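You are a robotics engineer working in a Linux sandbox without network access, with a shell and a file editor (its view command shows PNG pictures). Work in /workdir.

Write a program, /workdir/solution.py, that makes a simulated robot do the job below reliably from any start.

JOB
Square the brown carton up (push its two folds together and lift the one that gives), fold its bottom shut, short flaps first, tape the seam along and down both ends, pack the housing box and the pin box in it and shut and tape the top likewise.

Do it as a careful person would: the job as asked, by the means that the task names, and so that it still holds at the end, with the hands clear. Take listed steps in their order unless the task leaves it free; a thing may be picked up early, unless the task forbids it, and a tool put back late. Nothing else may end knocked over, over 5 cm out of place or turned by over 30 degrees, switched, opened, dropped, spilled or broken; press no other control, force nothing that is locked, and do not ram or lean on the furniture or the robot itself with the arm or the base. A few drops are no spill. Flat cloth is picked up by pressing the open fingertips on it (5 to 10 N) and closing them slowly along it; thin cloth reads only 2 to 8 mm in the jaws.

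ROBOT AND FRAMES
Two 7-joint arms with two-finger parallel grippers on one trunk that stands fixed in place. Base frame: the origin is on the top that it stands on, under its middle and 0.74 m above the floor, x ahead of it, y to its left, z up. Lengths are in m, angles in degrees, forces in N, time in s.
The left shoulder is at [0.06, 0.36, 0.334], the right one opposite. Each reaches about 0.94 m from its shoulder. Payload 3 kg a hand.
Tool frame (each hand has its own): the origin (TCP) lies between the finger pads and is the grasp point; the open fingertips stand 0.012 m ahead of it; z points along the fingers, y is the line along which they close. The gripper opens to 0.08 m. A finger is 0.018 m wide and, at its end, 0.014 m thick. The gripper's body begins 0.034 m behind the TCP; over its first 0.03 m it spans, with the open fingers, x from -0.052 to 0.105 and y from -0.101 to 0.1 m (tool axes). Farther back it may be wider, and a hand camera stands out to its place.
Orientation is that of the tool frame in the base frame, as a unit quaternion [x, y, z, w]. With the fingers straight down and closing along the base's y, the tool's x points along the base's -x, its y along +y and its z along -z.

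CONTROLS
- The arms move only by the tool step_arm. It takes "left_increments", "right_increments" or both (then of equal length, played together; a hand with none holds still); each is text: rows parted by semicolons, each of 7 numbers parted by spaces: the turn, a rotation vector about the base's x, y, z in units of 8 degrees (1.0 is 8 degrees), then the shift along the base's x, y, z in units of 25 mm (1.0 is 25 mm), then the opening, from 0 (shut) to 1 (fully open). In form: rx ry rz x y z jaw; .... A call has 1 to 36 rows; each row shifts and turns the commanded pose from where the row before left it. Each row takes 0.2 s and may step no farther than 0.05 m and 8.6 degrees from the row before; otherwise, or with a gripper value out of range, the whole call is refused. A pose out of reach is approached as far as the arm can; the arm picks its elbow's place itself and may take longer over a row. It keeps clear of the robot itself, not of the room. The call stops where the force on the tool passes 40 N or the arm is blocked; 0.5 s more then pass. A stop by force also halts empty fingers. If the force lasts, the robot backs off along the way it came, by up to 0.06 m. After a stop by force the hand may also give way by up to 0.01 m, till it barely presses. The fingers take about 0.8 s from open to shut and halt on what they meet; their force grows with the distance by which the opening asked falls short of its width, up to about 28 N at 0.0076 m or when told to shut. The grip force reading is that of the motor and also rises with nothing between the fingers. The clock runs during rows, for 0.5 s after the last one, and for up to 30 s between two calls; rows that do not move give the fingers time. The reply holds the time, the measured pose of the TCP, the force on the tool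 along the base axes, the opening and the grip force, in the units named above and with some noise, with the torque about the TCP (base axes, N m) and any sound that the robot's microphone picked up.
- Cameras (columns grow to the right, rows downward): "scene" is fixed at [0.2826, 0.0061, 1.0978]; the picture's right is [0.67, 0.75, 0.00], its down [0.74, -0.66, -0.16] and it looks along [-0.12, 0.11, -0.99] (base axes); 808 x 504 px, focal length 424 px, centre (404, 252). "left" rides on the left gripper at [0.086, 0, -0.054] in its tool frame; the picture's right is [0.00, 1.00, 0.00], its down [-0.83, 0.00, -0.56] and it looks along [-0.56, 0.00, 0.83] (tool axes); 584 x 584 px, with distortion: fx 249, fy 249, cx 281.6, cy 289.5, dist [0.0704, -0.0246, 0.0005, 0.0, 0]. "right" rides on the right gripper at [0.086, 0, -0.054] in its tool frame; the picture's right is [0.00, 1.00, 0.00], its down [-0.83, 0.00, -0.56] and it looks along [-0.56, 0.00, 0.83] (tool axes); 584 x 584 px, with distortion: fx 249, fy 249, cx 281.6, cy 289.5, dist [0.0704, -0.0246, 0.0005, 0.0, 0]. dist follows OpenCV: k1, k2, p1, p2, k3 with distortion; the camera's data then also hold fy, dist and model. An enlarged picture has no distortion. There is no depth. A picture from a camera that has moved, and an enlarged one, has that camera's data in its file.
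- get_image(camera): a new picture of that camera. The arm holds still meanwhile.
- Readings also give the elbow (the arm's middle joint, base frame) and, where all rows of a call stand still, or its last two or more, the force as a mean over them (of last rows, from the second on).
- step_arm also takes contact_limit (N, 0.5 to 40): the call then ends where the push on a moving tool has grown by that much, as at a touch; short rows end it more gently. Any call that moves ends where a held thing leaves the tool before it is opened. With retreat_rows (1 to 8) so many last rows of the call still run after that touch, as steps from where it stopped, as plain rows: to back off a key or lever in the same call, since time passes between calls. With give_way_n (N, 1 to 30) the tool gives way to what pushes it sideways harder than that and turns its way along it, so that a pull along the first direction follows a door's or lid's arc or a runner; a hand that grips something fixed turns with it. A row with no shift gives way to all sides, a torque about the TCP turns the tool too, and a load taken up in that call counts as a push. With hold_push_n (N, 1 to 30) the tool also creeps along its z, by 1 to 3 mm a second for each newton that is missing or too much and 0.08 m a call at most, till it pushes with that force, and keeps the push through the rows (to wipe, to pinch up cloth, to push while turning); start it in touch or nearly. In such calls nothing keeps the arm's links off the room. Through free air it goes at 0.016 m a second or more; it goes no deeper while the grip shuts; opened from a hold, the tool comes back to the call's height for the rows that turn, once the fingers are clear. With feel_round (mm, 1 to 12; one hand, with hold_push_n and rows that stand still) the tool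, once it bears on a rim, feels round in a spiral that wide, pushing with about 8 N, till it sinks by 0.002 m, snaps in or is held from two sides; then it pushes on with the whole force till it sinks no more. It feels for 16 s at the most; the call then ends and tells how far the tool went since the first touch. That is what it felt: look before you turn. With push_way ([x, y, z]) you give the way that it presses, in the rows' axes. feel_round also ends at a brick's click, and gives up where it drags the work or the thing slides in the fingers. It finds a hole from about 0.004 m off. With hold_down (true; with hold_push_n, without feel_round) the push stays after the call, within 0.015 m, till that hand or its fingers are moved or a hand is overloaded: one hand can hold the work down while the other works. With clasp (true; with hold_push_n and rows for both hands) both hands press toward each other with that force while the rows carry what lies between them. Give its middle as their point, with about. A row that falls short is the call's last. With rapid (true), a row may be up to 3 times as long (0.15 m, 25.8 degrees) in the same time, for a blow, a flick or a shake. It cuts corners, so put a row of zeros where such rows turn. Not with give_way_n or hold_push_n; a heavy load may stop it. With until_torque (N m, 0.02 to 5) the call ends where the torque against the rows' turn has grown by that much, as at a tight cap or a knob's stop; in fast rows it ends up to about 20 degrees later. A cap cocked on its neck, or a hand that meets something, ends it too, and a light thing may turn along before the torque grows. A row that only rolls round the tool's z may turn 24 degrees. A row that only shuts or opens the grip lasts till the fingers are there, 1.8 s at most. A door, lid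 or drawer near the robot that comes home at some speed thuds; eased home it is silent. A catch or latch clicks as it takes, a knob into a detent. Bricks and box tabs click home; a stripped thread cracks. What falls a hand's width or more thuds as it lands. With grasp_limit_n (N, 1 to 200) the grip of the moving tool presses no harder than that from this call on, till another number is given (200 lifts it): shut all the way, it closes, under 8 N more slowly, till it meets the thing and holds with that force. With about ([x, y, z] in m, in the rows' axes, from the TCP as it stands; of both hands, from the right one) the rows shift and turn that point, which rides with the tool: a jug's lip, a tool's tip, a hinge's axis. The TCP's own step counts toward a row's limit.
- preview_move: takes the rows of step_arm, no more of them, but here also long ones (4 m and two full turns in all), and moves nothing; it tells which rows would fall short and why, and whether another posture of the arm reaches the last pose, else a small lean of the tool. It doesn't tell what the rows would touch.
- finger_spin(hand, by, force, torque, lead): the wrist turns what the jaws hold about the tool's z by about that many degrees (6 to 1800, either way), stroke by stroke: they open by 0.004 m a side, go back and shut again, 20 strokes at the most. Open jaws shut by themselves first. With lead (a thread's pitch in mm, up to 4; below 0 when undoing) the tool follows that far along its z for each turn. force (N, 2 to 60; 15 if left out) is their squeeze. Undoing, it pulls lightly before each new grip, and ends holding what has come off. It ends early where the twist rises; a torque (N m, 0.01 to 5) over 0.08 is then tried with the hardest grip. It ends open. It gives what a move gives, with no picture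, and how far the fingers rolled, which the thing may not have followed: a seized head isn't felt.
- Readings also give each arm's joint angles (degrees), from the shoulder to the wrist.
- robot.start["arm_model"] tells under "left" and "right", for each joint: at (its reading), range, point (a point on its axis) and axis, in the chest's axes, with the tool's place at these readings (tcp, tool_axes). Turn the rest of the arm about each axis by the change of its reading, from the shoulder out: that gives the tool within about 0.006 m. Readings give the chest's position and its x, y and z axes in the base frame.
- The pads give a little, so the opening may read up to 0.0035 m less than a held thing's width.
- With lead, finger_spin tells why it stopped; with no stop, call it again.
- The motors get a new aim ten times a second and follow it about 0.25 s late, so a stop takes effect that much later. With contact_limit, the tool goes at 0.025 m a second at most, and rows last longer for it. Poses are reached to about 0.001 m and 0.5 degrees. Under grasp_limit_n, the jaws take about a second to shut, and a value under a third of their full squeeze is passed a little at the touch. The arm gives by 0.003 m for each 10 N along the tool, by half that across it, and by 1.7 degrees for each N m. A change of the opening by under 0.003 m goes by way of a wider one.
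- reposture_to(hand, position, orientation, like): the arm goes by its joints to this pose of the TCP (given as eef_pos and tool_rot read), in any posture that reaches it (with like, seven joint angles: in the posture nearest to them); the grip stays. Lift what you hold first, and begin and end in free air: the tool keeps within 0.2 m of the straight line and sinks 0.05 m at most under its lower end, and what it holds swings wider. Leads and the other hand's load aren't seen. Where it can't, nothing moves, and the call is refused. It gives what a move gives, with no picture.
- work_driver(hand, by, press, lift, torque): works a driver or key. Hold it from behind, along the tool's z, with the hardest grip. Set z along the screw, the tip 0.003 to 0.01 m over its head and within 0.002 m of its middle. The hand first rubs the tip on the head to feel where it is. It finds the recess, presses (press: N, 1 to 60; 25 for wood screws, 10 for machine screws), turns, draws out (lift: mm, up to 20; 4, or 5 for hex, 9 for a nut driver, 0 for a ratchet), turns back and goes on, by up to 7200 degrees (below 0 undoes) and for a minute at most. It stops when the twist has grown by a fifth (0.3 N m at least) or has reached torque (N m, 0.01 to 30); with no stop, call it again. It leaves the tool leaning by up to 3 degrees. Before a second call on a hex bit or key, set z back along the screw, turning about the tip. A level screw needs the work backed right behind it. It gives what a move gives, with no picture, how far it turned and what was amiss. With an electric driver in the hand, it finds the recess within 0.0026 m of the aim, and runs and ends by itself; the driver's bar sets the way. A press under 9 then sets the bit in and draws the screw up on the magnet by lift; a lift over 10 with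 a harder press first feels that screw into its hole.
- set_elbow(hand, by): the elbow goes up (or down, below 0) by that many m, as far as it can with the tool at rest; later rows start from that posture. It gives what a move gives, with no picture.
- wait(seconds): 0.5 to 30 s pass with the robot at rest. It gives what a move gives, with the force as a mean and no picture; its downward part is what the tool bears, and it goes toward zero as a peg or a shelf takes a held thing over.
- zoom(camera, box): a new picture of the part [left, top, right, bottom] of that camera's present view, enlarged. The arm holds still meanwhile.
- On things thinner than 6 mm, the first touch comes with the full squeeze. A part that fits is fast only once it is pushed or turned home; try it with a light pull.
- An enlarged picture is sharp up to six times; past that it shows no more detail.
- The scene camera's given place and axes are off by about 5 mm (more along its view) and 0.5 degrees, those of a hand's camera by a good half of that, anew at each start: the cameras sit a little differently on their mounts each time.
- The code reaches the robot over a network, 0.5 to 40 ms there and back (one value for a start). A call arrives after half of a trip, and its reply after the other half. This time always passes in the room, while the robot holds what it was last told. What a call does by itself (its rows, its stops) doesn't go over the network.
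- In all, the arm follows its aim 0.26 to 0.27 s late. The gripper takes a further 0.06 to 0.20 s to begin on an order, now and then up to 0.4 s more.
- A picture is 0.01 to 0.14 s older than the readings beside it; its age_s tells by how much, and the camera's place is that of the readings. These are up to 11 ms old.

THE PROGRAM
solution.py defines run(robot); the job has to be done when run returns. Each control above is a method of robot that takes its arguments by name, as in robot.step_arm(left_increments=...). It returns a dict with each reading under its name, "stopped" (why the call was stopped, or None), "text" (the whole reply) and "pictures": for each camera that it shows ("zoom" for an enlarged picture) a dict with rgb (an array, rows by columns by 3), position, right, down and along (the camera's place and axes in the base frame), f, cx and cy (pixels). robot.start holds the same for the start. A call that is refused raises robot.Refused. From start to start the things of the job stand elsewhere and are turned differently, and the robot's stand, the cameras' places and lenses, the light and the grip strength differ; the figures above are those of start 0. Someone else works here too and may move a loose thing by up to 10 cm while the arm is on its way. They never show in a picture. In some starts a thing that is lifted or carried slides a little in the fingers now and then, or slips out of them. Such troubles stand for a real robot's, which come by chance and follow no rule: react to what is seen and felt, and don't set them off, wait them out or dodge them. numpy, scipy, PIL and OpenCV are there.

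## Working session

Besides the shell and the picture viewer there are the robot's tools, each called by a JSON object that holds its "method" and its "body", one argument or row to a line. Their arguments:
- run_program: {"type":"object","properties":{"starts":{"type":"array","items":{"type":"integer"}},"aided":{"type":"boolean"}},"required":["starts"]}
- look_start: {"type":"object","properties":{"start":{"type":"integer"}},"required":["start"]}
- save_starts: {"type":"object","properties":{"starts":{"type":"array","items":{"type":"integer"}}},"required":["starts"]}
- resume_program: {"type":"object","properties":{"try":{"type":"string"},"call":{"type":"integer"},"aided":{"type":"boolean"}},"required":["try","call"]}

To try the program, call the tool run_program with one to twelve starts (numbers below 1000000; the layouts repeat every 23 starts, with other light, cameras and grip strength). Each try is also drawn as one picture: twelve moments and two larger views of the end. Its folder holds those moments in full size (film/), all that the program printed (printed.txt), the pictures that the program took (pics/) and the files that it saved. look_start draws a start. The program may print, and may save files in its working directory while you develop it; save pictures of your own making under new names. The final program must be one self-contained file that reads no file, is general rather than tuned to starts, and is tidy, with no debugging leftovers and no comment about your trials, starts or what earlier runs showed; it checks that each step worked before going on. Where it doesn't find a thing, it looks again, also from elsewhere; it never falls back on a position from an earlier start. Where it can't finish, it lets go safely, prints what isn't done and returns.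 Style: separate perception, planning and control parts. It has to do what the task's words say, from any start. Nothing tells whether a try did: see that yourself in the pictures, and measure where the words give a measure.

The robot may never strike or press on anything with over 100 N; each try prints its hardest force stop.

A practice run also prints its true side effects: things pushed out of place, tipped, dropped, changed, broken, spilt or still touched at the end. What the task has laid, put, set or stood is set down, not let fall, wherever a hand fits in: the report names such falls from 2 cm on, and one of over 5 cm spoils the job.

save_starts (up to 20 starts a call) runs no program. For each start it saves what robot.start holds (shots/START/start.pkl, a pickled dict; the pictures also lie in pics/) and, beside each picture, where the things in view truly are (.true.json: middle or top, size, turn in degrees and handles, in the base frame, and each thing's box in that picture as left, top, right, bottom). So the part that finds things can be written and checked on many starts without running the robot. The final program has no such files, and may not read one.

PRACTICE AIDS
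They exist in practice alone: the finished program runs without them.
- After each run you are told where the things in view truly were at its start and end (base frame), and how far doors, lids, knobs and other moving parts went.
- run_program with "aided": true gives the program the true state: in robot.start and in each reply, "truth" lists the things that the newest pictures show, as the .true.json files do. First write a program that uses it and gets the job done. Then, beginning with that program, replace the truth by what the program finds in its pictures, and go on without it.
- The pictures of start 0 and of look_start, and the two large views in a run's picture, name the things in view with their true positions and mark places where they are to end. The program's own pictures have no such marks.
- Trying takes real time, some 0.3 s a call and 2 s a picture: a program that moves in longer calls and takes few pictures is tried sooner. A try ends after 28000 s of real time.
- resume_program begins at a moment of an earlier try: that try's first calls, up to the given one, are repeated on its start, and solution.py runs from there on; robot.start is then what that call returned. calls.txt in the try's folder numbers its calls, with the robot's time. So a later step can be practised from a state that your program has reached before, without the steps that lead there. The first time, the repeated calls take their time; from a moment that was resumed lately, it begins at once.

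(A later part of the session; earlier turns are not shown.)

```bash
cd /workdir; cat src/c_see.py src/d_plan.py
```

```text
# ======================================================================================
# Perception
# ======================================================================================

# Colour: hue range (degrees, in the plane of log red/green and log blue/green), least tint,
# and whether its patches are convex.
COLOURS = {"brown": (-72, -35, 0.26, False), "red": (-25, 15, 0.33, False), "gun": (-68, 15, 0.22, False),
           "green": (170, 225, 0.2, True), "blue": (90, 135, 0.24, True)}


def tint_of(rgb):
    """Each pixel's colour as a complex number, with the picture's grey at zero."""
    light = np.log(cv2.GaussianBlur(rgb.astype(np.float32), (0, 0), 0.8) + 6)
    tint = light[..., 0] - light[..., 1] + 1j * (light[..., 2] - light[..., 1])
    pale = tint[(rgb[..., 1] > 50) & (rgb.max(-1) < 245) & (np.abs(tint + 0.07j) < 0.22)]
    if len(pale) < 500:
        return tint
    grey = np.median(pale.real) + 1j * np.percentile(pale.imag, 75)
    return tint - pale[np.argsort(np.abs(pale - grey))[:len(pale) // 3]].mean()


class View:
    """A picture, its camera, and the spheres of the robot that may hide things in it."""

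    def __init__(self, picture, blockers, mount=np.eye(4)):
        self.rgb = np.asarray(picture["rgb"])
        self.tint = tint_of(self.rgb)
        self.frame = pose(picture["position"], np.column_stack([picture[k] for k in ("right", "down", "along")])) @ mount
        self.focal = vec(picture["f"], picture.get("fy", picture["f"]))
        self.centre = vec(picture["cx"], picture["cy"])
        self.lens = picture.get("dist", (0, 0, 0, 0, 0))
        self.blockers = blockers
        self._masks, self._distances = {}, {}

    def _plane(self, points):
        local = (points - self.frame[:3, 3]) @ self.frame[:3, :3]
        return local[..., :2] / np.maximum(local[..., 2:], 1e-3)

    def pixels(self, points):
        plane = self._plane(points)
        r2 = np.minimum((plane ** 2).sum(-1, keepdims=True), 3.0)
        k1, k2, p1, p2, k3 = self.lens
        skew = vec(p2, p1)
        plane = plane * (1 + r2 * (k1 + r2 * (k2 + r2 * k3)) + 2 * (plane @ skew)[..., None]) + r2 * skew
        return self.centre + self.focal * plane

    def read(self, image, points):
        """An image's values where the points appear."""
        columns, rows = np.moveaxis(self.pixels(points), -1, 0)
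        return map_coordinates(image, [rows, columns], order=1, mode="nearest")

    def framed(self, points):
        pixels = self.pixels(points)
        return np.all((pixels > 4) & (pixels < vec(*self.rgb.shape[1::-1]) - 5), -1)

    def shows(self, points):
        """Which of the points lie in the picture with no part of the robot before them."""
        rays, centres = points - self.frame[:3, 3], self.blockers[:, :3] - self.frame[:3, 3]
        nearest = np.clip(rays @ centres.T / (rays ** 2).sum(1)[:, None], 0, 1)
        misses = np.linalg.norm(rays[:, None] * nearest[..., None] - centres, axis=-1) > self.blockers[:, 3]
        return self.framed(points) & misses.all(1)

    def mask(self, colour):
        if colour not in self._masks:
            low, high, least, convex = COLOURS[colour]
            hue = (np.degrees(np.angle(self.tint)) - low) % 360
            raw = ((hue < high - low) & (np.abs(self.tint) > least)).astype(np.uint8)
            raw = cv2.morphologyEx(raw, cv2.MORPH_CLOSE, np.ones((5, 5), np.uint8))
            filled = np.zeros_like(raw)
            for contour in cv2.findContours(raw, cv2.RETR_EXTERNAL, cv2.CHAIN_APPROX_SIMPLE)[0]:
                if cv2.contourArea(contour) > 20:
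                    cv2.fillPoly(filled, [cv2.convexHull(contour) if convex else contour], 1)
            self._masks[colour] = filled
        return self._masks[colour]

    def edge_distance(self, colour, points):
        """How many pixels the points lie outside the colour's patches (negative inside)."""
        if colour not in self._distances:
            mask = self.mask(colour)
            inside, outside = (cv2.distanceTransform(m, cv2.DIST_L2, cv2.DIST_MASK_PRECISE) for m in (mask, 1 - mask))
            signed = np.clip(np.where(mask > 0, 0.5 - inside, outside - 0.5), -500, 500)
            self._distances[colour] = cv2.GaussianBlur(signed, (0, 0), 1.0)
        return self.read(self._distances[colour], points)

    def outline(self, solids):
        """Points on the solids' common outline, as weights of their corners."""
        flat = [(self._plane(solid) * self.focal).astype(np.float32) for solid in solids]
        rings = [cv2.convexHull(points, returnPoints=False)[:, 0] for points in flat]
        firsts = np.cumsum([0] + [len(solid) for solid in solids])
        weights = []
        for solid, points, ring, first in zip(solids, flat, rings, firsts):
            others = [p[r] for p, r in zip(flat, rings) if p is not points]
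            for a, b in zip(ring, np.roll(ring, -1)):
                edge = points[b] - points[a]
                outward = vec(edge[1], -edge[0]) / (np.linalg.norm(edge) + 1e-9)
                count = int(min(np.linalg.norm(edge) / 5, 50) + 0.5)
                for part in (np.arange(count) + 0.5) / max(count, 1):
                    probe = self._plane(solid[a] * (1 - part) + solid[b] * part) * self.focal + 2.5 * outward
                    if all(cv2.pointPolygonTest(other, tuple(probe), False) < 0 for other in others):
                        weights.append(np.zeros(firsts[-1]))
                        weights[-1][[first + a, first + b]] = 1 - part, part
        return np.reshape(weights, (-1, firsts[-1]))

    def patches(self, colour, height, least_area):
        """The colour's patches, taken to lie at a height: corners (x, y) of each, largest first."""
        cell = 0.004
        grid = np.stack([*np.mgrid[-0.3:0.8:cell, -0.95:0.95:cell]], -1)
        points = np.dstack([grid, np.full(grid.shape[:2], height)])
        top_view = (self.read(self.mask(colour), points) * self.framed(points)).astype(np.uint8)
        contours = cv2.findContours(top_view, cv2.RETR_EXTERNAL, cv2.CHAIN_APPROX_SIMPLE)[0]
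        large = [c for c in contours if cv2.contourArea(c) * cell ** 2 > least_area]
        return [grid[c[:, 0, 1], c[:, 0, 0]].astype(np.float32) for c in sorted(large, key=cv2.contourArea)[::-1]]


@dataclass
class Match:
    values: np.ndarray
    agreement: float                     # share of the visible outline that lies on the colour's edge
    visible: float                       # share of the outline that is in view

    def good(self, agreement=0.7, visible=0.6):
        return self.agreement >= agreement and self.visible >= visible


def fit(views, colour, shape_of, guess, spread, reach=20):
    """Lays a shape's outline on the edge of a colour, by robust Gauss-Newton steps.

    shape_of(values, view) gives the solids, and `spread` tells how far each value may be
    from its guess. Edges farther than about `reach` pixels don't draw the outline.
    """
    guess, spread = np.array(guess, float), np.array(spread, float)
    values = guess.copy()
    for scale in np.r_[np.geomspace(reach, 1.2, 12), 1.2, 1.2]:
        chosen, total = [], 0
        for view in views:
            solids = shape_of(values, view)
            weights = view.outline(solids)
            chosen.append(weights[view.shows(weights @ np.vstack(solids))])
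            total += len(weights)

        def misses(trial):
            return np.concatenate([view.edge_distance(colour, weights @ np.vstack(shape_of(trial, view)))
                                   for view, weights in zip(views, chosen)])

        now = misses(values)
        if len(now) < 12:
            return Match(values, 0.0, 0.0)
        slopes = np.column_stack([(misses(values + 0.01 * step) - now) / 0.01 for step in np.diag(spread)])
        now = now - np.clip(np.median(now), 0, 2)        # blur makes a colour's patch a little small
        trust = 1 / (scale * 1.5 * (1 + (now / scale / 1.5) ** 2)) ** 2
        values = values - spread * np.linalg.solve(slopes.T @ (slopes * trust[:, None]) + np.eye(len(guess)),
                                                   slopes.T @ (trust * now) + (values - guess) / spread)
    return Match(values, np.mean(np.abs(now) < 2.5), len(now) / total)


def rectangle_of(patch):
    """Middle (x, y) of a patch and the direction of its long side."""
    (x, y), (a, b), angle = cv2.minAreaRect(patch)
    return vec(x, y, angle if a > b else angle + 90)


def placed(frame, solids):
    return [carry_points(frame, solid) for solid in solids]


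def fit_on_table(view, colour, solids, guesses, height=0.0):
    """The best match (x, y, yaw) of a rigid shape, tried from each guess."""
    def shape_of(values, _):
        return placed(moved(flat_pose(*values), Z * height), solids)
    matches = [fit([view], colour, shape_of, guess, (0.04, 0.04, 20)) for guess in guesses]
    return max(matches, key=lambda m: m.agreement * min(m.visible, 0.5), default=Match(np.zeros(3), 0.0, 0.0))


def find_box(view, colour, size):
    patches = view.patches(colour, size[2], 0.3 * size[0] * size[1])[:3]
    return fit_on_table(view, colour, box_shape(size), [rectangle_of(patch) for patch in patches])


def find_gun(view):
    """Takes each red patch for the roll's hub and swings the handle round it."""
    along_handle = np.linspace(HANDLE.mean(0) - X * 0.06, HANDLE.mean(0) + X * 0.06, 12)
    guesses = []
    for patch in view.patches("red", 2 * GUN_HALF_THICKNESS, 0.0015)[:4]:
        hub = rectangle_of(patch)[:2]
        trials = [vec(*(hub - (turn(Z, yaw) @ ROLL)[:2]), yaw) for yaw in range(0, 360, 4)]
        hits = [view.read(view.mask("red"), carry_points(flat_pose(*t), along_handle) + Z * 0.04).mean() for t in trials]
        if max(hits) > 0.3:
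            guesses.append(trials[np.argmax(hits)])
    return fit_on_table(view, "gun", gun_shape(), guesses, GUN_HALF_THICKNESS)


def find_flat_carton(view):
    """The flat carton's middle, and the yaw at which its length runs along y."""
    guesses = []
    for patch in view.patches("brown", 2 * BOARD, 0.04)[:2]:
        x, y, yaw = rectangle_of(patch)
        guesses += [(x, y + shift, wrap(yaw, 90)) for shift in (0, -0.05, 0.05)]
    return fit_on_table(view, "brown", placed(pose(-Y * WIDTH / 2), tube_shape(2, LEFT)), guesses)


def giving_side(view, frame):
    """The side of the fold that gives: the slits in the flat carton's upper layer lie off it."""
    def darkest(side):
        band = np.array([[(x, -side * (LENGTH - WIDTH) / 2 + dy, 3 * BOARD) for dy in np.arange(-0.014, 0.015, 0.001)]
                         for x in np.r_[0.065:0.125:0.01, -0.125:-0.065:0.01]])
        band = carry_points(frame, band)
        shades = view.read(view.rgb[..., 0], band[view.shows(band[:, 14])]).astype(float)
        return np.median(shades.min(1) / (np.median(shades, 1) + 1)) if len(shades) else 1.0
    return min((LEFT, RIGHT), key=darkest)


def find_leaflet(views):
    """Sweeps a leaning sheet through the views till its small brown drawings coincide.

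    Returns the sheet's frame and the span along it in which it may stand, or None.
    """
    def drawings(view):
        _, labels, stats, _ = cv2.connectedComponentsWithStats(view.mask("brown"))
        return (stats[:, cv2.CC_STAT_AREA] < 3000)[labels].astype(np.uint8)

    def shared(frame):
        points = carry_points(frame, sheet)
        return sheet[np.all([view.read(mask, points) * view.framed(points) for view, mask in zip(views, masks)], 0), 1]

    masks = [drawings(view) for view in views]
    sheet = np.array([(0, y, z) for y in np.arange(-0.5, 0.5, 0.008) for z in np.arange(0.03, 0.26, 0.012)])
    frames = [flat_pose(x, 0, yaw) @ pose(rotation=turn(Y, LEAFLET_LEAN))
              for x in np.arange(0.3, 0.6, 0.006) for yaw in range(-24, 25, 2)]
    frame = max(frames, key=lambda f: len(shared(f)))
    found = shared(frame)
    if len(found) < 60:
        return None
    first, last = np.percentile(found, (3, 97))
    return frame, last + 0.02 - LEAFLET_WIDTH, first - 0.02 + LEAFLET_WIDTH


def fit_tube(view, frame, side, opening):
    """The carton on its long wall, near a frame: values x, y, yaw and how far it is open."""
    def shape_of(values, _):
        return placed(flat_pose(*values[:3]), tube_shape(values[3], side))
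    return fit([view], "brown", shape_of, (*frame[:2, 3], yaw_of(frame), opening), (0.04, 0.04, 15, 10), reach=40)


def fit_carton(view, guess):
    """The standing carton near a guess, and how well it matches."""
    def carton_of(values):
        return Carton(*values[:3], guess.middle, values[3], dict(zip(guess.bends, values[4:])))
    limp = [1.0 if bend < 10 or bend > 80 else 6.0 for bend in guess.bends.values()]
    stiff = max(guess.bends.values()) > 80
    match = fit([view], "brown", lambda values, _: carton_of(values).shape(),
                [guess.x, guess.y, guess.yaw, guess.shear, *guess.bends.values()],
                [0.04, 0.04, 15, 3 if stiff else 10, *limp], reach=40)
    return carton_of(match.values), match
# ======================================================================================
# Planning: room to move
# ======================================================================================

ARM_GAP = 0.022                          # the robot keeps its arms this far apart
FOOT_GAP = 0.016                         # and this far from their feet, though not what they hold
SHOULDER_GAP, BULGE_GAP = 0.012, 0.028   # and a wrist, and the forearm's bulge, this far from the shoulder
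FINE = (0.008, 2.5)                      # shift and turn between the poses at which a way is tried


@dataclass
class Block:
    """A box that the arms keep clear of."""
    frame: np.ndarray
    half: np.ndarray

    @classmethod
    def around(cls, frame, points):
        low, high = np.min(points, 0), np.max(points, 0)
        return cls(frame @ pose((low + high) / 2), (high - low) / 2)

    def gaps(self, centres, radii):
        beyond = np.abs((centres - self.frame[:3, 3]) @ self.frame[:3, :3]) - self.half
        return np.linalg.norm(np.maximum(beyond, 0), axis=-1) + np.minimum(beyond.max(-1), 0) - radii


def sphere_gap(centres, radii, others, other_radii):
    squares = ((centres ** 2).sum(-1)[..., None] + (others ** 2).sum(-1)[..., None, :]
               - 2 * centres @ others.swapaxes(-1, -2))
    return (np.sqrt(np.maximum(squares, 0)) - radii[:, None] - other_radii).min((-1, -2))


@dataclass
class Room:
    """Where the arms are, what they hold and what stands about."""
    joints: dict
    loads: dict = field(default_factory=lambda: {LEFT: NO_LOAD, RIGHT: NO_LOAD})
    blocks: dict = field(default_factory=dict)

    def with_arm(self, arm, joints):
        """The same room with an arm in another posture, or in several at once."""
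        return replace(self, joints={**self.joints, arm: joints})

    def blockers(self, camera):
        """Spheres (x, y, z, radius) of all that may stand in a camera's view."""
        spheres = [BASE_SPHERES + (0, 0, 0, FOOT_GAP), POST_SPHERES[POST_SPHERES[:, 2] < 0.9]]
        for arm, joints in self.joints.items():
            own = np.column_stack(arm_spheres(arm, joints, self.loads[arm]))
            spheres.append(np.delete(own, [HAND + 5, HAND + 6], 0) if camera == arm else own)
        return np.vstack(spheres) + (0, 0, 0, 0.006)

    def clearance(self, arm, joints, touch=()):
        """The least gap in each posture. The hand and its load may touch what `touch` names."""
        centres, radii = arm_spheres(arm, joints, self.loads[arm])

        def part(first, last=None):
            return centres[..., first:last, :], radii[first:last]

        def limbs(name):
            return part(0, HAND if name in touch else None)

        low, low_radii = limbs("table")
        index = np.arange(len(radii))
        foot_margin = FOOT_GAP * (index < LOAD)
        shoulder_margin = np.where(index <= WRIST, BULGE_GAP, SHOULDER_GAP) * (index < LOAD)
        other, other_radii = arm_spheres(-arm, np.atleast_2d(self.joints[-arm]), self.loads[-arm])
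        gaps = [(low[..., 2] - low_radii).min(-1),
                sphere_gap(*part(2), POST_SPHERES[:, :3], POST_SPHERES[:, 3]),
                sphere_gap(centres[..., 5:, :], (radii + foot_margin)[5:], BASE_SPHERES[:, :3], BASE_SPHERES[:, 3]),
                sphere_gap(centres[..., 10:, :], (radii + shoulder_margin)[10:], *part(0, 5)),
                sphere_gap(*part(HAND), *part(FORE, WRIST)),
                sphere_gap(*part(0), other.reshape(-1, 3), np.tile(other_radii, len(other))) - ARM_GAP]
        gaps += [block.gaps(*limbs(name)).min(-1) for name, blocks in self.blocks.items() for block in blocks]
        return np.min(gaps, 0)


@dataclass
class Option:
    """One way, followed from one posture. A score of 1 is roomy, below 0 it cannot be done."""
    score: float
    way: list
    path: np.ndarray


def options(room, arm, way, touch=(), starts=None, spacing=12):
    """Rates a way for every posture that it can begin in."""
    if starts is None:
        starts = postures(arm, way[0], spacing)
        starts = starts[room.clearance(arm, starts, touch) > -0.005] if len(starts) else starts
    if not len(starts):
        return []
    paths, errors = follow(arm, starts, subdivide(way, *FINE))
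    samples = paths[:, ::-3]
    dexterity = np.linalg.svd(Chain(samples).jacobian(), compute_uv=False)[..., -1].min(1)
    scores = np.min([joint_margin(paths).min(1) / 16, room.clearance(arm, samples, touch).min(1) / 0.03,
                     (dexterity - 0.005) / 0.025, 1.5 - errors / 0.004], 0)
    return sorted((Option(score, way, path) for score, path in zip(scores, paths)), key=lambda o: -o.score)


def best_score(room, arm, ways, touch):
    return max((option.score for way in ways for option in options(room, arm, way, touch)), default=-1)


def ranked(room, arm, found):
    """Workable options, the roomy ones that begin near the present posture first."""
    def merit(option):
        return min(option.score, 0.9) - 0.0008 * np.abs(option.path[0] - room.joints[arm]).sum()
    return sorted((option for option in found if option.score > 0), key=merit, reverse=True)


def paired(room, ways, touch):
    """The best options for ways that both arms go together till the shorter one ends, or None."""
    common = {arm: len(subdivide(way[:min(map(len, ways.values()))], *FINE)) for arm, way in ways.items()}

    def score(pair):
        left, right = (pair[arm].path[common[arm] - 1::-10] for arm in (LEFT, RIGHT))
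        gaps = room.with_arm(RIGHT, right).clearance(LEFT, left, touch)
        return min(0.9, gaps.min() / 0.03, *(option.score for option in pair.values()))

    found = [ranked(room, arm, options(room.with_arm(-arm, REST), arm, way, touch, spacing=8))[:8] for arm, way in ways.items()]
    best = max((dict(zip(ways, pair)) for pair in itertools.product(*found)), key=score, default=None)
    return best if best and score(best) > 0 else None


def route(room, arm, goal, seed=0):
    """Postures that lead to the goal in straight joint moves, with all the room there is, or None."""
    for margin in (0.03, 0.018, 0.01, 0.005):
        if path := _grow_trees(room, arm, goal, margin, np.random.default_rng(seed)):
            return path
    return None


def _grow_trees(room, arm, goal, margin, random):
    """Grows a random tree from each end till they see each other, and cuts the path's corners."""
    ends = np.array([room.joints[arm], goal])
    end_gaps = room.clearance(arm, ends) - 0.003

    def free_part(a, b):
        """The postures on the line from a to b, as far as they are clear, and whether that is all."""
        line = np.linspace(a, b, int(np.abs(a - b).max() / 2.5) + 2)
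        away = np.maximum(np.abs(line[:, None] - ends).max(-1) - 4, 0)
        clear = room.clearance(arm, line) >= np.minimum(margin, (end_gaps + 0.0008 * away).min(1))
        return (line, True) if clear.all() else (line[:max(clear.argmin() - 1, 0)], False)

    def extend(tree, lure):
        branch = tree[np.linalg.norm(np.array([branch[-1] for branch in tree]) - lure, axis=1).argmin()]
        line, whole = free_part(branch[-1], lure)
        if len(line) < 2:
            return None, False
        tree.append(branch + [line[-1]])
        return tree[-1], whole

    if free_part(*ends)[1]:
        return [goal]
    trees = [[[ends[0]]], [[ends[1]]]]
    for i in range(1200):
        own, other = trees[i % 2], trees[1 - i % 2]
        lure = own[random.integers(len(own))][-1] + random.normal(0, random.uniform(5, 35), 7)
        branch, _ = extend(own, np.clip(lure, JOINT_LOW + 5, JOINT_HIGH - 5))
        reply, met = extend(other, branch[-1]) if branch else (None, False)
        if met:
            path = (branch + reply[-2::-1])[::-1 if i % 2 else 1]
            for _ in range(80):
                first, last = np.sort(random.integers(0, len(path), 2))
                if last > first + 1 and free_part(path[first], path[last])[1]:
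                    path = path[:first + 1] + path[last:]
            return path[1:]
    return None
```

```bash
cd /workdir; cat src/e_ways.py src/f_control.py
```

```text
# ======================================================================================
# Planning: the ways of the tool
# ======================================================================================

OFF_CENTRE = 0.026                       # the hand with its camera is centred this far from the tool
CREASE_JAWS = 0.07
TAIL = 0.057                             # the tape runs this far down the ends


def hand_down(place, camera_side):
    return pose(place, axes(-Z, camera_side))


def raised(tool, height):
    return moved(tool, Z * height)


def box_ways(frame, size, goal, height, narrow=False):
    """Ways to take a box by its long sides and set it on a goal: look, grip, lift, bring, set, leave.

    Where it is `narrow`, it is the hand with its camera that is centred on the goal.
    """
    ways, grip = [], hand_down((0.04 - size[0] / 2, 0, size[2] - 0.008), X)
    for flip, goal_flip in itertools.product((0, 180), repeat=2):
        pick = frame @ flat_pose(0, 0, flip) @ grip
        put = goal @ flat_pose(0, 0, goal_flip) @ (hand_down((-OFF_CENTRE, 0, grip[2, 3]), X) if narrow else grip)
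        over = raised(put, height - goal[2, 3])
        ways.append([raised(pick, 0.14), pick, raised(pick, height), over, put, raised(over, 0.03)])
    return ways


def drag_way(press, frames, lift=0.07):
    """The tool comes down on a thing at `press` (in the thing's frame) and takes it through the frames."""
    tools = [frame @ press for frame in frames]
    return [raised(tools[0], lift), *tools, raised(tools[-1], lift)]


def slid(opening):
    """The tube is slid toward the middle of the table while its far fold rises."""
    return Y * 0.06 * np.clip((opening - 30) / 50, 0, 1)


def stop_pose(opening, squeeze):
    """The hand that backs the near fold, in the frame of a tube whose far fold is on the left.

    It draws back as the wall beside it rises, till its body bears on that wall.
    """
    height = 0.014 + 0.03 * np.clip((opening - 55) / 30, 0, 1)
    back = FINGER_HALF_WIDTH
    if opening > 30:
        back = max(back, 0.052 + (BOARD - (height + 0.03) * cos(opening)) / sin(opening))
    return hand_down(vec(0.02, -LENGTH / 2 - back + squeeze, height) + slid(opening), -Y)


def lift_pose(opening, squeeze):
    """The shut hand that lifts the far fold, in the same frame. It swings round as the fold rises."""
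    lean, swing = 33, 80 * np.clip((opening - 15) / 65, 0, 1)
    to_wrist = X * cos(swing) - Y * sin(swing)
    rotation = axes(-to_wrist * sin(lean) - Z * cos(lean), -to_wrist)
    y, z = tube_section(opening)[2] + (BOARD * sin(opening) - squeeze - 0.002 * cos(opening), 0.002)
    beside = 0.012 * cos(swing) + FINGER_HALF_WIDTH / cos(lean) * sin(swing)
    return pose(vec(0.046 - 0.014 * cos(swing) + 0.016 * sin(swing), y + beside, z) - rotation[:, 2] * 0.004 + slid(opening), rotation)


def clasp_pose(arm, centre, roll, lean, lean_to=0, gap=0.0):
    """Shut fingertips on an end wall, opposite `centre` (a pose).

    The wrist leans off the wall's normal, forward (`lean_to` 0) or upward (90). At roll 0
    the camera is on top, and a positive roll brings the carton's front end up.
    """
    toward = vec(cos(lean_to), 0, sin(lean_to))
    rotation = turn(np.cross(toward, Y), lean) @ axes(Y, Z) @ turn(Z, -roll)
    normal = rotation[1]
    corner = (FINGER_HALF_WIDTH * abs(normal[0]) + FINGER_THICKNESS * abs(normal[1])) / normal[2]
    place = -Y * (LENGTH / 2 + BOARD + gap) - rotation[:, 2] * (FINGER_TIP + corner)
    return centre @ mirrored(pose(place, rotation), -arm)


def on_flap(radius, bend):
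    """A point of a flap's outer face, in its hinge's frame."""
    return turn(X, -bend) @ vec(0, -BOARD, radius)


def edge_ways(carton, flap, bends):
    """The shut fingertips ride on the flap's free edge and lead it round its hinge.

    The hand fits between the upright long flaps only lengthwise and beside their middle.
    """
    hinge = carton.frame @ carton.hinge(flap)
    if flap in SHORT_FLAPS:
        hands = [hand_down(-camera * OFF_CENTRE - Y * 0.005, camera) for camera in (X, -X)]
    else:
        hands = [hand_down(X * along - Y * 0.001, -Y) for along in (0, 0.04, -0.04)]
    return [[hinge @ moved(hand, on_flap(FLAP, bend) + Z * FINGER_TIP) for bend in bends] for hand in hands]


def crease_ways(carton, flap):
    """One open finger takes a sprung short flap down inside, while the other passes outside."""
    hinge = carton.frame @ carton.hinge(flap)
    points = [on_flap(0.062, bend) - Y * (CREASE_JAWS / 2 + FINGER_THICKNESS) for bend in range(40, 91, 10)]
    points += [on_flap(0.048, bend) - Y * CREASE_JAWS / 2 for bend in (102, 114, 126, 138)]
    return [[hinge @ hand_down(point - camera * OFF_CENTRE + Z * FINGER_TIP, camera) for point in points]
            for camera in (X, -X)]


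def press_pose(x, y, top, yaw, lean=0, lean_to=Y):
    """Fingertips on a thing's top, the camera `yaw` from +y, the wrist leaning toward `lean_to`."""
    rotation = turn(np.cross(Z, lean_to), lean) @ turn(Z, yaw) @ axes(-Z, Y)
    corner = np.abs(rotation[2, :2]) @ (FINGER_HALF_WIDTH, FINGER_THICKNESS)
    return pose(vec(x, y, top + corner) - rotation[:, 2] * FINGER_TIP, rotation)


def hold_ways(carton):
    """Open fingers come down astride the seam, one on each long flap."""
    presses = [carton.frame @ press_pose(0, y, carton.top, skew + camera, lean, turn(Z, skew) @ Y)
               for y in (-0.085, -0.05) for skew, lean in ((0, 0), (0, 30), (25, 15), (25, 30)) for camera in (0, 180)]
    return [[raised(press, 0.075), press] for press in presses]


def backstop_ways(carton):
    """Shut fingers come down on the taped end of the carton, beside the seam."""
    presses = [carton.frame @ press_pose(x, y, carton.top, yaw, lean, lean_to)
               for x, y in ((-0.05, 0.04), (-0.05, 0.085), (0.05, 0.085)) for yaw in (0, 90, 180, 270)
               for lean, lean_to in ((0, Y), (25, Y), (25, -X), (25, X))]
    return [[raised(press, 0.03), press] for press in presses]


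def gun_grip(lean=9):
    """The tool in the gun's frame: on the handle next to the roll, leaning toward its butt."""
    return pose((-0.045, -0.015, 0.001), axes(vec(sin(lean), 0, -cos(lean)), -X))


def gun_way(frame):
    """Down to the lying gun's handle."""
    pick = raised(frame, GUN_HALF_THICKNESS) @ gun_grip()
    return [raised(pick, 0.045), pick]


def gun_pose(y, z, slope):
    """The upright gun in the carton's frame: its roller at (y, z), its handle `slope` up from +y."""
    rotation = axes(X, -Y * cos(slope) - Z * sin(slope))
    return pose(vec(0, y, z) - rotation @ ROLLER, rotation)


def tape_legs(carton, grip):
    """The tool's way for each leg of a run of tape, from the +y end to the -y end."""
    def leg(*stations):
        stations = np.array(stations, float) + (0, carton.top, 0)
        fine = [stations[0]]
        for start, end in zip(stations, stations[1:]):
            fine += list(np.linspace(start, end, int(abs(end[2] - start[2]) / 3) + 2)[1:])
        return [carton.frame @ gun_pose(*station) @ grip for station in fine]

    edge, r = LENGTH / 2 + BOARD, ROLLER_RADIUS
    wall = edge + r
    return {"near": leg((wall + 0.02, -TAIL, 47), (wall + 0.008, -TAIL, 47)),
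            "up": leg((wall, -TAIL, 47), (wall, -0.02, 47), (wall, 0, 54)),
            "over": leg(*((edge + r * cos(a), r * sin(a), 54 + a / 11) for a in (0, 30, 60, 90))),
            "lock": leg((edge, r, 62), (edge - 0.03, r, 66)),
            "along": leg((edge - 0.03, r, 66), (0.02 - edge, r, 136)),
            "end": leg((0.02 - edge, r, 136), (-edge, r, 138)),
            "round": leg(*((-edge - r * sin(a), r * cos(a), 138 + a / 45) for a in (0, 30, 60, 90))),
            "down": leg((-wall, 0, 140), (-wall, -TAIL, 140)),
            "cut": leg((-wall, -TAIL, 140), (-wall, -TAIL, 133), (-wall - 0.004, -TAIL, 125)),
            "away": leg((-wall - 0.004, -TAIL, 125), (-wall - 0.025, -TAIL + 0.01, 125))}


def gun_load(grip):
    return np.c_[carry_points(np.linalg.inv(grip), GUN_SPHERES[:, :3]), GUN_SPHERES[:, 3]]


@dataclass
class TapePlan:
    legs: dict
    gun: Option
    holder: Option
    backstop: Option

    @property
    def score(self):
        scores = [min(option.score, 1) for option in (self.gun, self.holder, self.backstop)]
        return min(scores) + 0.05 * np.mean(scores)


def plan_taping(room, arm, carton, grip):
    """Postures for the gun's arm, and for the other one as it holds the carton at each end, or None."""
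    legs = tape_legs(carton, grip)
    shut = replace(carton, bends=dict.fromkeys(carton.bends, 90))
    room = Room({**room.joints, -arm: REST}, {arm: gun_load(grip), -arm: NO_LOAD},
                {**room.blocks, CARTON: [Block.around(*board) for board in shut.boards()]})
    way = sum(legs.values(), [])
    counts = np.cumsum([len(subdivide(leg, *FINE)) - 1 for leg in legs.values()])
    locked, at_end = (counts[list(legs).index(name)] for name in ("lock", "along"))

    guns = [gun for gun in options(room, arm, way, (CARTON,), spacing=4) if gun.score > 0]
    if not guns:
        return None
    holders, backstops = ([option for way in ways for option in options(room, -arm, way, (CARTON,)) if option.score > 0]
                          for ways in (hold_ways(carton), backstop_ways(carton)))

    def beside(helpers, gun_path):
        ends = np.array([helper.path[-1] for helper in helpers])
        gaps = room.with_arm(arm, gun_path[::-6]).clearance(-arm, ends, (CARTON,))
        return max((replace(helper, score=min(helper.score, gap / 0.03)) for helper, gap in zip(helpers, gaps)),
                   key=lambda helper: helper.score)

    plans = [TapePlan(legs, gun, beside(holders, gun.path[:locked + 3]), beside(backstops[::2], gun.path[at_end:]))
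             for gun in guns[:8] if holders and backstops]
    return max(plans, key=lambda plan: plan.score, default=None)
# ======================================================================================
# Control
# ======================================================================================

class Rig:
    """The robot's controls in terms of poses. It keeps the arms of its room up to date."""

    def __init__(self, robot):
        self.robot, self.readings, self.sounds = robot, {}, ""
        self.room = Room({})
        self._note(robot.start)
        self.jaws = dict.fromkeys(ARM_NAME, JAW_SPAN)

    def _note(self, reply):
        self.readings.update(reply)
        self.room.joints.update({arm: np.array(self._read(arm, "joint angles")) for arm in ARM_NAME})
        self.sounds += " ".join(line for line in reply.get("text", "").splitlines() if line.startswith("heard"))
        return reply

    def _read(self, arm, name):
        return self.readings[f"{ARM_NAME[arm]}_{name}"]

    def _judge(self, reply, exact=True):
        """Whether a call has ended at a touch that was asked for. Other stops are troubles."""
        stop = self._note(reply)["stopped"]
        if stop and "held thing left" in stop:
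            raise Dropped("a thing slipped out of the fingers")
        if stop and "as much as was asked" not in stop:
            raise Trouble(stop)
        if exact and "out of reach" in reply["text"]:
            raise Trouble("an arm fell short of its aim")
        return bool(stop)

    def tool(self, arm):
        return pose(self._read(arm, "eef_pos"), Rotation.from_quat(self._read(arm, "tool_rot")).as_matrix())

    def force(self, arm):
        return np.array(self._read(arm, "contact_force"))

    def opening(self, arm):
        return self._read(arm, "opening")

    def listen(self):
        """The sounds since the last time of listening."""
        sounds, self.sounds = self.sounds, ""
        return sounds

    def view(self, arm=None):
        """A new view from a hand's camera, or from the scene camera."""
        camera = ARM_NAME.get(arm, "scene")
        return View(self._note(self.robot.get_image(camera=camera))["pictures"][camera], self.room.blockers(arm))

    def play(self, ways, stride=0.02, swing=5, rest=1, exact=True, **manner):
        """Shifts and turns each hand as its way does, from wherever it is aimed now."""
        rows = {arm: [] for arm in ways}
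        for leg in range(max(map(len, ways.values())) - 1):
            ends = {arm: [way[min(leg + i, len(way) - 1)] for i in (0, 1)] for arm, way in ways.items()}
            count = max(steps_between(*pair, stride, swing) for pair in ends.values())
            for arm, pair in ends.items():
                shift, spin = difference(*pair)
                rows[arm] += [np.r_[spin / 8, shift / 0.025] / count] * count
        for arm in ways:
            rows[arm] = [" ".join(f"{value:.5f}" for value in (*row, self.jaws[arm] / JAW_SPAN))
                         for row in rows[arm] + [np.zeros(6)] * rest]
        for first in range(0, max(map(len, rows.values())), 36):
            increments = {f"{ARM_NAME[arm]}_increments": "; ".join(rows[arm][first:first + 36]) for arm in ways}
            try:
                if self._judge(self.robot.step_arm(**increments, **manner), exact):
                    return True
            except self.robot.Refused as refusal:
                raise Trouble(f"a move was refused: {refusal}") from refusal
        return False

    def go(self, ways, **manner):
        """Leads each hand from where it is through the poses of its way."""
        return self.play({arm: [self.tool(arm), *way] for arm, way in ways.items()}, **manner)

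    def shift(self, arm, by, **manner):
        return self.go({arm: [moved(self.tool(arm), by)]}, **manner)

    def feel(self, arm, by, force=2.5, stride=0.002):
        """Creeps along a shift till the tool touches something; tells whether it has."""
        return self.shift(arm, by, stride=stride, contact_limit=force)

    def bear(self, arm, direction, force, way=None, rest=8, **manner):
        """Pushes in a direction with a steady force, at rest or along a way."""
        self.play({arm: way or [self.tool(arm)]}, rest=rest, hold_push_n=force,
                  push_way=[float(value) for value in direction], **manner)

    def set_jaws(self, jaws, rest=4):
        self.jaws.update(jaws)
        self.go({arm: [] for arm in jaws}, rest=rest)

    def travel(self, arm, goal):
        """Takes an arm to a posture, round whatever is in the way."""
        for attempt in range(6):
            for corner in route(self.room, arm, goal, seed=attempt) or ():
                if not self._swing(arm, corner, 20 if attempt else 55):
                    break
            if np.abs(self.room.joints[arm] - goal).max() < 12:
                return
        raise Trouble(f"the {ARM_NAME[arm]} arm found no way")

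    def _swing(self, arm, goal, most):
        """A straight joint move in pieces. Where a piece is refused, the tool alone is led a little on."""
        start = self.room.joints[arm]
        for joints in np.linspace(start, goal, int(np.ceil((np.abs(goal - start).max() - 0.3) / most)) + 1)[1:]:
            tool = tool_pose(arm, joints)
            try:
                self._judge(self.robot.reposture_to(
                    hand=ARM_NAME[arm], position=tool[:3, 3].tolist(), like=joints.tolist(),
                    orientation=Rotation.from_matrix(tool[:3, :3]).as_quat().tolist()))
            except self.robot.Refused:
                line = np.linspace(self.room.joints[arm], joints, 6)[1:]
                self.go({arm: [tool_pose(arm, q) for q in line if np.abs(q - self.room.joints[arm]).max() <= 20]}, exact=False)
                return False
        return True

    def begin(self, arm, ways, touch=()):
        """Takes an arm to the beginning of the best of the ways, and returns that way."""
        found = [option for way in ways for option in options(self.room, arm, way, touch)]
        for option in ranked(self.room, arm, found)[:4]:
            if route(self.room, arm, option.path[0]):
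                self.travel(arm, option.path[0])
                return option.way
        raise Trouble(f"the {ARM_NAME[arm]} arm cannot get at it")

    def begin_both(self, ways, touch):
        pair = paired(self.room, ways, touch)
        if not pair:
            raise Trouble("the arms cannot both get at it")
        self.rest(list(pair)[1])
        for arm, option in pair.items():
            self.travel(arm, option.path[0])

    def rest(self, *arms):
        for arm in arms:
            self.travel(arm, REST)
```

```bash
cd /workdir; sed -n 1,270p src/g_job.py
```

```text
# ======================================================================================
# The job: keeping track of the things
# ======================================================================================

FINDERS = {"housing box": lambda view: find_box(view, "blue", BOX_SIZE["housing box"]),
           "pin box": lambda view: find_box(view, "green", BOX_SIZE["pin box"]),
           GUN: lambda view: find_gun(view), CARTON: lambda view: find_flat_carton(view)}
EXTENTS = {**{name: box_shape(size)[0] for name, size in BOX_SIZE.items()},
           GUN: cuboid((-0.154, -0.063, 0), (0.154, 0.063, 2 * GUN_HALF_THICKNESS)),
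           CARTON: cuboid((-OPEN_END, -(LENGTH + WIDTH) / 2, 0), (OPEN_END, (LENGTH + WIDTH) / 2, 3 * BOARD))}
ASIDE = {"housing box": (0.25, 0.268), "pin box": (0.265, 0.358)}      # on the side away from the gun
OVERBEND = 136
WORK_X = 0.2                             # the carton is worked on here, between the arms and clear of the post


class Bench:
    """Knows where the things are, and looks for them."""

    def __init__(self, rig):
        self.rig, self.room, self.frames = rig, rig.room, {}

    def put(self, name, frame):
        self.frames[name] = frame
        self.room.blocks[name] = [Block.around(frame, EXTENTS[name])]

    def put_tube(self, frame, side, opening):
        self.room.blocks[CARTON] = [Block.around(frame, tube_shape(opening, side)[0])]

    def put_carton(self, carton):
        self.room.blocks[CARTON] = [Block.around(*board) for board in carton.boards()]

    def view_from(self, arm, tools):
        self.rig.begin(arm, [[tool] for tool in tools])
        return self.rig.view(arm)

    def view_over(self, arm, place, height):
        sides = [turn(Z, yaw) @ X for yaw in range(0, 360, 45)]
        return self.view_from(arm, [hand_down(vec(*place[:2], height) + 0.02 * side, side) for side in sides])

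    def overviews(self, arm):
        """A view ahead, and one over the arm's own side of the table."""
        return [self.view_from(arm, [hand_down((0.32, arm * 0.13, 0.52), -X)]),
                self.view_from(arm, [hand_down((0.27, arm * 0.36, 0.48), X)])]

    def pick_out(self, name, views):
        match = max(map(FINDERS[name], views), key=lambda m: m.agreement * m.visible)
        if match.good(0.6, 0.6):
            self.put(name, flat_pose(*match.values))
        return match.good(0.6, 0.6)

    def search(self, name, arms=(LEFT, RIGHT)):
        """Looks for a thing from place after place."""
        self.rig.rest(*arms)
        if self.pick_out(name, [self.rig.view()]):
            return
        for arm in arms:
            for place in ((0.2, 0), (0.25, arm * 0.3), (0.2, arm * 0.6), (0, arm * 0.6), (0.45, arm * 0.3)):
                if self.pick_out(name, [self.view_over(arm, place, 0.45)]):
                    return
            self.rig.rest(arm)
        raise Trouble(f"the {name} is nowhere to be seen")

    def survey(self):
        views = []
        for arm in ARM_NAME:
            views += self.overviews(arm)
        leaflet = find_leaflet(views[::2])
        if leaflet:
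            frame, first, last = leaflet
            self.room.blocks["leaflet"] = [Block.around(frame, cuboid((-0.008, first, 0), (0.05, last, LEAFLET_HEIGHT)))]
        for name in FINDERS:
            if not self.pick_out(name, views):
                self.search(name)
        votes = [giving_side(view, self.frames[CARTON]) for view in views]
        return LEFT if sum(votes) > 0 else RIGHT

    def look_at(self, arm, name, height=0.36):
        if not self.pick_out(name, [self.view_over(arm, self.frames[name][:2, 3] + (0.03, 0), height)]):
            self.search(name)
        return self.frames[name]

    def approach(self, arm, name, ways_for, touch):
        """Brings a hand over a thing, looks at it from there, and returns the way for where it is."""
        for _ in range(4):
            before = self.frames[name]
            self.rig.begin(arm, ways_for(before), touch)
            if not self.pick_out(name, [self.rig.view(arm)]):
                self.search(name)
                continue
            here = self.rig.tool(arm)
            near = [way for way in ways_for(self.frames[name]) if steps_between(here, way[0], 0.025, 12) == 1]
            found = [option for way in near
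                     for option in options(self.room, arm, [here, *way], touch, self.room.joints[arm][None])]
            if ranked(self.room, arm, found):
                return ranked(self.room, arm, found)[0].way[1:]
        raise Trouble(f"the {name} is out of reach")


# ======================================================================================
# The job: its steps
# ======================================================================================

class Job:
    def __init__(self, robot):
        self.rig = Rig(robot)
        self.room, self.bench = self.rig.room, Bench(self.rig)
        self.side = self.tube = self.carton = None

    def steps(self):
        return [("look the table over", self.survey),
                ("set the boxes aside", self.park_boxes),
                ("draw the flat carton to the middle", self.draw_flat_carton),
                ("square the carton up", self.square_up),
                ("stand it bottom up", self.stand_up),
                ("fold the bottom's short flaps", self.fold_short_flaps),
                ("fold the bottom's long flaps", self.fold_long_flaps),
                ("bring it to the tape", self.bring_to_tape),
                ("tape the bottom", self.tape_seam),
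                ("put the tape gun back", self.return_gun),
                ("turn the carton upright", self.turn_upright),
                ("pack the boxes", self.pack_boxes),
                ("fold the top's short flaps", self.fold_short_flaps),
                ("fold the top's long flaps", self.fold_long_flaps),
                ("bring it to the tape", self.bring_to_tape),
                ("tape the top", self.tape_seam),
                ("put the tape gun back", self.return_gun)]

    def attempt(self, step):
        for tries_left in range(3, -1, -1):
            try:
                return step()
            except Trouble as trouble:
                print(f"Trouble: {trouble}.")
                self.clear_hands()
                if not tries_left:
                    raise

    def clear_hands(self):
        for arm in ARM_NAME:
            if self.rig.tool(arm)[2, 3] < 0.3:
                self.rig.shift(arm, Z * 0.08, stride=0.01)

    def survey(self):
        self.rig.go({arm: [raised(self.rig.tool(arm), 0.14)] for arm in ARM_NAME}, stride=0.04)
        self.rig.rest(LEFT, RIGHT)
        self.side = self.bench.survey()
        self.rig.rest(-self.side)

    # ---- the boxes

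    def park_boxes(self):
        for name in sorted(BOX_SIZE, key=lambda name: -self.bench.frames[name][0, 3]):
            self.carry_box(name, mirrored(flat_pose(*ASIDE[name], 0), -self.side), 0.045)

    def drag(self, arm, way, force=6):
        """Follows a drag way with the fingertips pressed on the thing."""
        rig = self.rig
        rig.go({arm: [way[0], raised(way[1], 0.012)]}, stride=0.01)
        if not rig.feel(arm, -Z * 0.02):
            raise Trouble("the fingertips found nothing to drag")
        rig.bear(arm, -Z, force)
        rig.bear(arm, -Z, force, way[1:-1], rest=1, stride=0.01, swing=2.5)
        rig.shift(arm, way[-1][:3, 3] - way[-2][:3, 3])

    def carry_box(self, name, goal, height, narrow=False):
        rig, arm, size, touch = self.rig, self.side, BOX_SIZE[name], (name, "table") + (CARTON,) * narrow

        def grip_ways(frame):
            return box_ways(frame, size, goal, height, narrow)

        def drag_ways(frame):
            start = flat_pose(*frame[:2, 3], 0)
            out = flat_pose(WORK_X, np.clip(start[1, 3], -0.15, 0.15), 0)
            return [drag_way(press_pose(0, 0, size[2], yaw, 35, turn(Z, arm * toward) @ X), [start, out])
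                    for yaw in (0, 180, 180 - arm * 90) for toward in (0, 45)]

        if best_score(self.room, arm, grip_ways(self.bench.frames[name]), touch) < 0.08:
            way = self.bench.approach(arm, name, drag_ways, touch)
            rig.set_jaws({arm: 0})
            self.drag(arm, way)
            self.bench.put(name, moved(self.bench.frames[name], way[-2][:3, 3] - way[1][:3, 3]))
        rig.set_jaws({arm: JAW_SPAN - 0.004})
        above, pick, lifted, over, put, away = self.bench.approach(arm, name, grip_ways, touch)
        rig.go({arm: [above, raised(pick, 0.045)]})
        if rig.go({arm: [pick]}, stride=0.005, contact_limit=6):
            raise Trouble(f"a finger met something beside the {name}")
        rig.set_jaws({arm: 0}, rest=6)
        if abs(rig.opening(arm) + 0.002 - size[1]) > 0.005:
            raise Trouble(f"the fingers missed the {name}")
        rig.go({arm: [lifted, over, raised(put, 0.012)]}, stride=0.015)
        if not rig.feel(arm, -Z * 0.02):
            raise Trouble(f"the {name} found no ground")
        rig.set_jaws({arm: JAW_SPAN - 0.004})
        self.bench.put(name, goal)
        rig.go({arm: [away]})

    # ---- squaring up

    def find_tube(self, arm, opening):
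        """Looks at the carton on its long wall, and tells how far it is open."""
        middle = carry_points(self.tube, tube_shape(opening, self.side)[0].mean(0))
        tools = [hand_down((x, middle[1] + y, 0.39), X) for x in (0.33, 0.37) for y in (0, arm * 0.04)]
        match = fit_tube(self.bench.view_from(arm, tools), self.tube, self.side, opening)
        if not match.good():
            raise Trouble("the carton is not where it was left")
        self.tube = flat_pose(*match.values[:3])
        self.bench.put_tube(self.tube, self.side, match.values[3])
        return match.values[3]

    def draw_flat_carton(self):
        side, arm, bench = self.side, -self.side, self.bench
        goal = flat_pose(WORK_X + 0.005, side * (WIDTH / 2 - 0.055), 0)
        self.rig.rest(side)
        for _ in range(4):
            frame = bench.look_at(arm, CARTON)
            if steps_between(frame, goal, 0.012, 3) == 1:
                self.tube = frame @ pose(-Y * side * WIDTH / 2)
                return
            frames = [frame, flat_pose(WORK_X, 0.6 * frame[1, 3] + 0.4 * goal[1, 3], 0), goal]
            self.rig.set_jaws({arm: JAW_SPAN})
            self.drag(arm, self.rig.begin(arm, [drag_way(press_pose(x, -side * y, 3 * BOARD, yaw), frames) for x in (0, 0.05)
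                                                for y in (0.05, 0.11) for yaw in range(0, 360, 90)], (CARTON, "table")))
            bench.put(CARTON, goal)
        raise Trouble("the flat carton does not come to the middle")

    def square_up(self):
        rig, side = self.rig, self.side

        def ways(*stations):
            return {arm: [self.tube @ mirrored(hand(*station), side) for station in stations]
                    for arm, hand in ((-side, stop_pose), (side, lift_pose))}

        plan = ways((2, -0.015), *((opening, 0) for opening in range(2, 93, 10)))
        plan[side] += ways((110, 0), (OVERBEND, 0))[side]
        rig.begin_both({arm: [raised(way[0], 0.05), *way] for arm, way in plan.items()}, (CARTON, "table"))
        rig.set_jaws({-side: 0.06, side: 0})
        rig.go({arm: [raised(way[0], 0.02)] for arm, way in plan.items()})
        if rig.go({arm: way[:1] for arm, way in plan.items()}, stride=0.004, contact_limit=8):
            raise Trouble("a hand came down on the carton")
        squeeze = 0.002
        rig.go(ways((2, squeeze)), stride=0.004, rest=3)
        while (force := side * rig.force(side)[1]) < 21:
            if squeeze > 0.016:
                raise Trouble("the hands found no carton between them")
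            step = np.clip((24 - force) / 5000, 0.0005, 0.003)
            rig.play(ways((2, squeeze), (2, squeeze + step)), rest=3)
            squeeze += step
        stations = [(opening, squeeze - np.interp(opening, (5, 10, 20, 30, 40), (0, 0.0005, 0.002, 0.004, 0.005)))
                    for opening in (2, 5, 10, 20, 30, 40, 50, 60, 70, 80, 93)]
        for leg in zip(stations, stations[1:]):
            rig.play(ways(*leg), stride=0.005, rest=3)
            if leg[1][0] > 25 and side * rig.force(side)[1] > 25:
                raise Trouble("the fold does not give")
        rig.bear(side, -Z, 12, hold_down=True)
        rig.go({-side: [moved(rig.tool(-side), -side * Y * 0.01), moved(rig.tool(-side), -side * Y * 0.035 + Z * 0.02)]}, stride=0.005)
        self.bench.put_tube(moved(self.tube, side * slid(90)), side, 90)
        rig.rest(-side)
        arc = ways(*((opening, 0) for opening in np.linspace(93, OVERBEND, 7)))[side]
        rig.bear(side, -Z, 12, arc, rest=45, stride=0.005)
        rig.play({side: [arc[-1], *(raised(tool, 0.008) for tool in arc[::-1]), raised(arc[0], 0.05)]}, stride=0.004)
        self.tube = moved(self.tube, side * slid(90))
        rig.rest(side)
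        if abs(self.find_tube(-side, 90) - 90) > 12:
            raise Trouble("the carton does not stay square")

    # ---- turning it over

    def clasp(self, stations):
        """Takes the carton between the fingertips through stations (centre, roll, lean, lean_to)."""
        rig = self.rig
```

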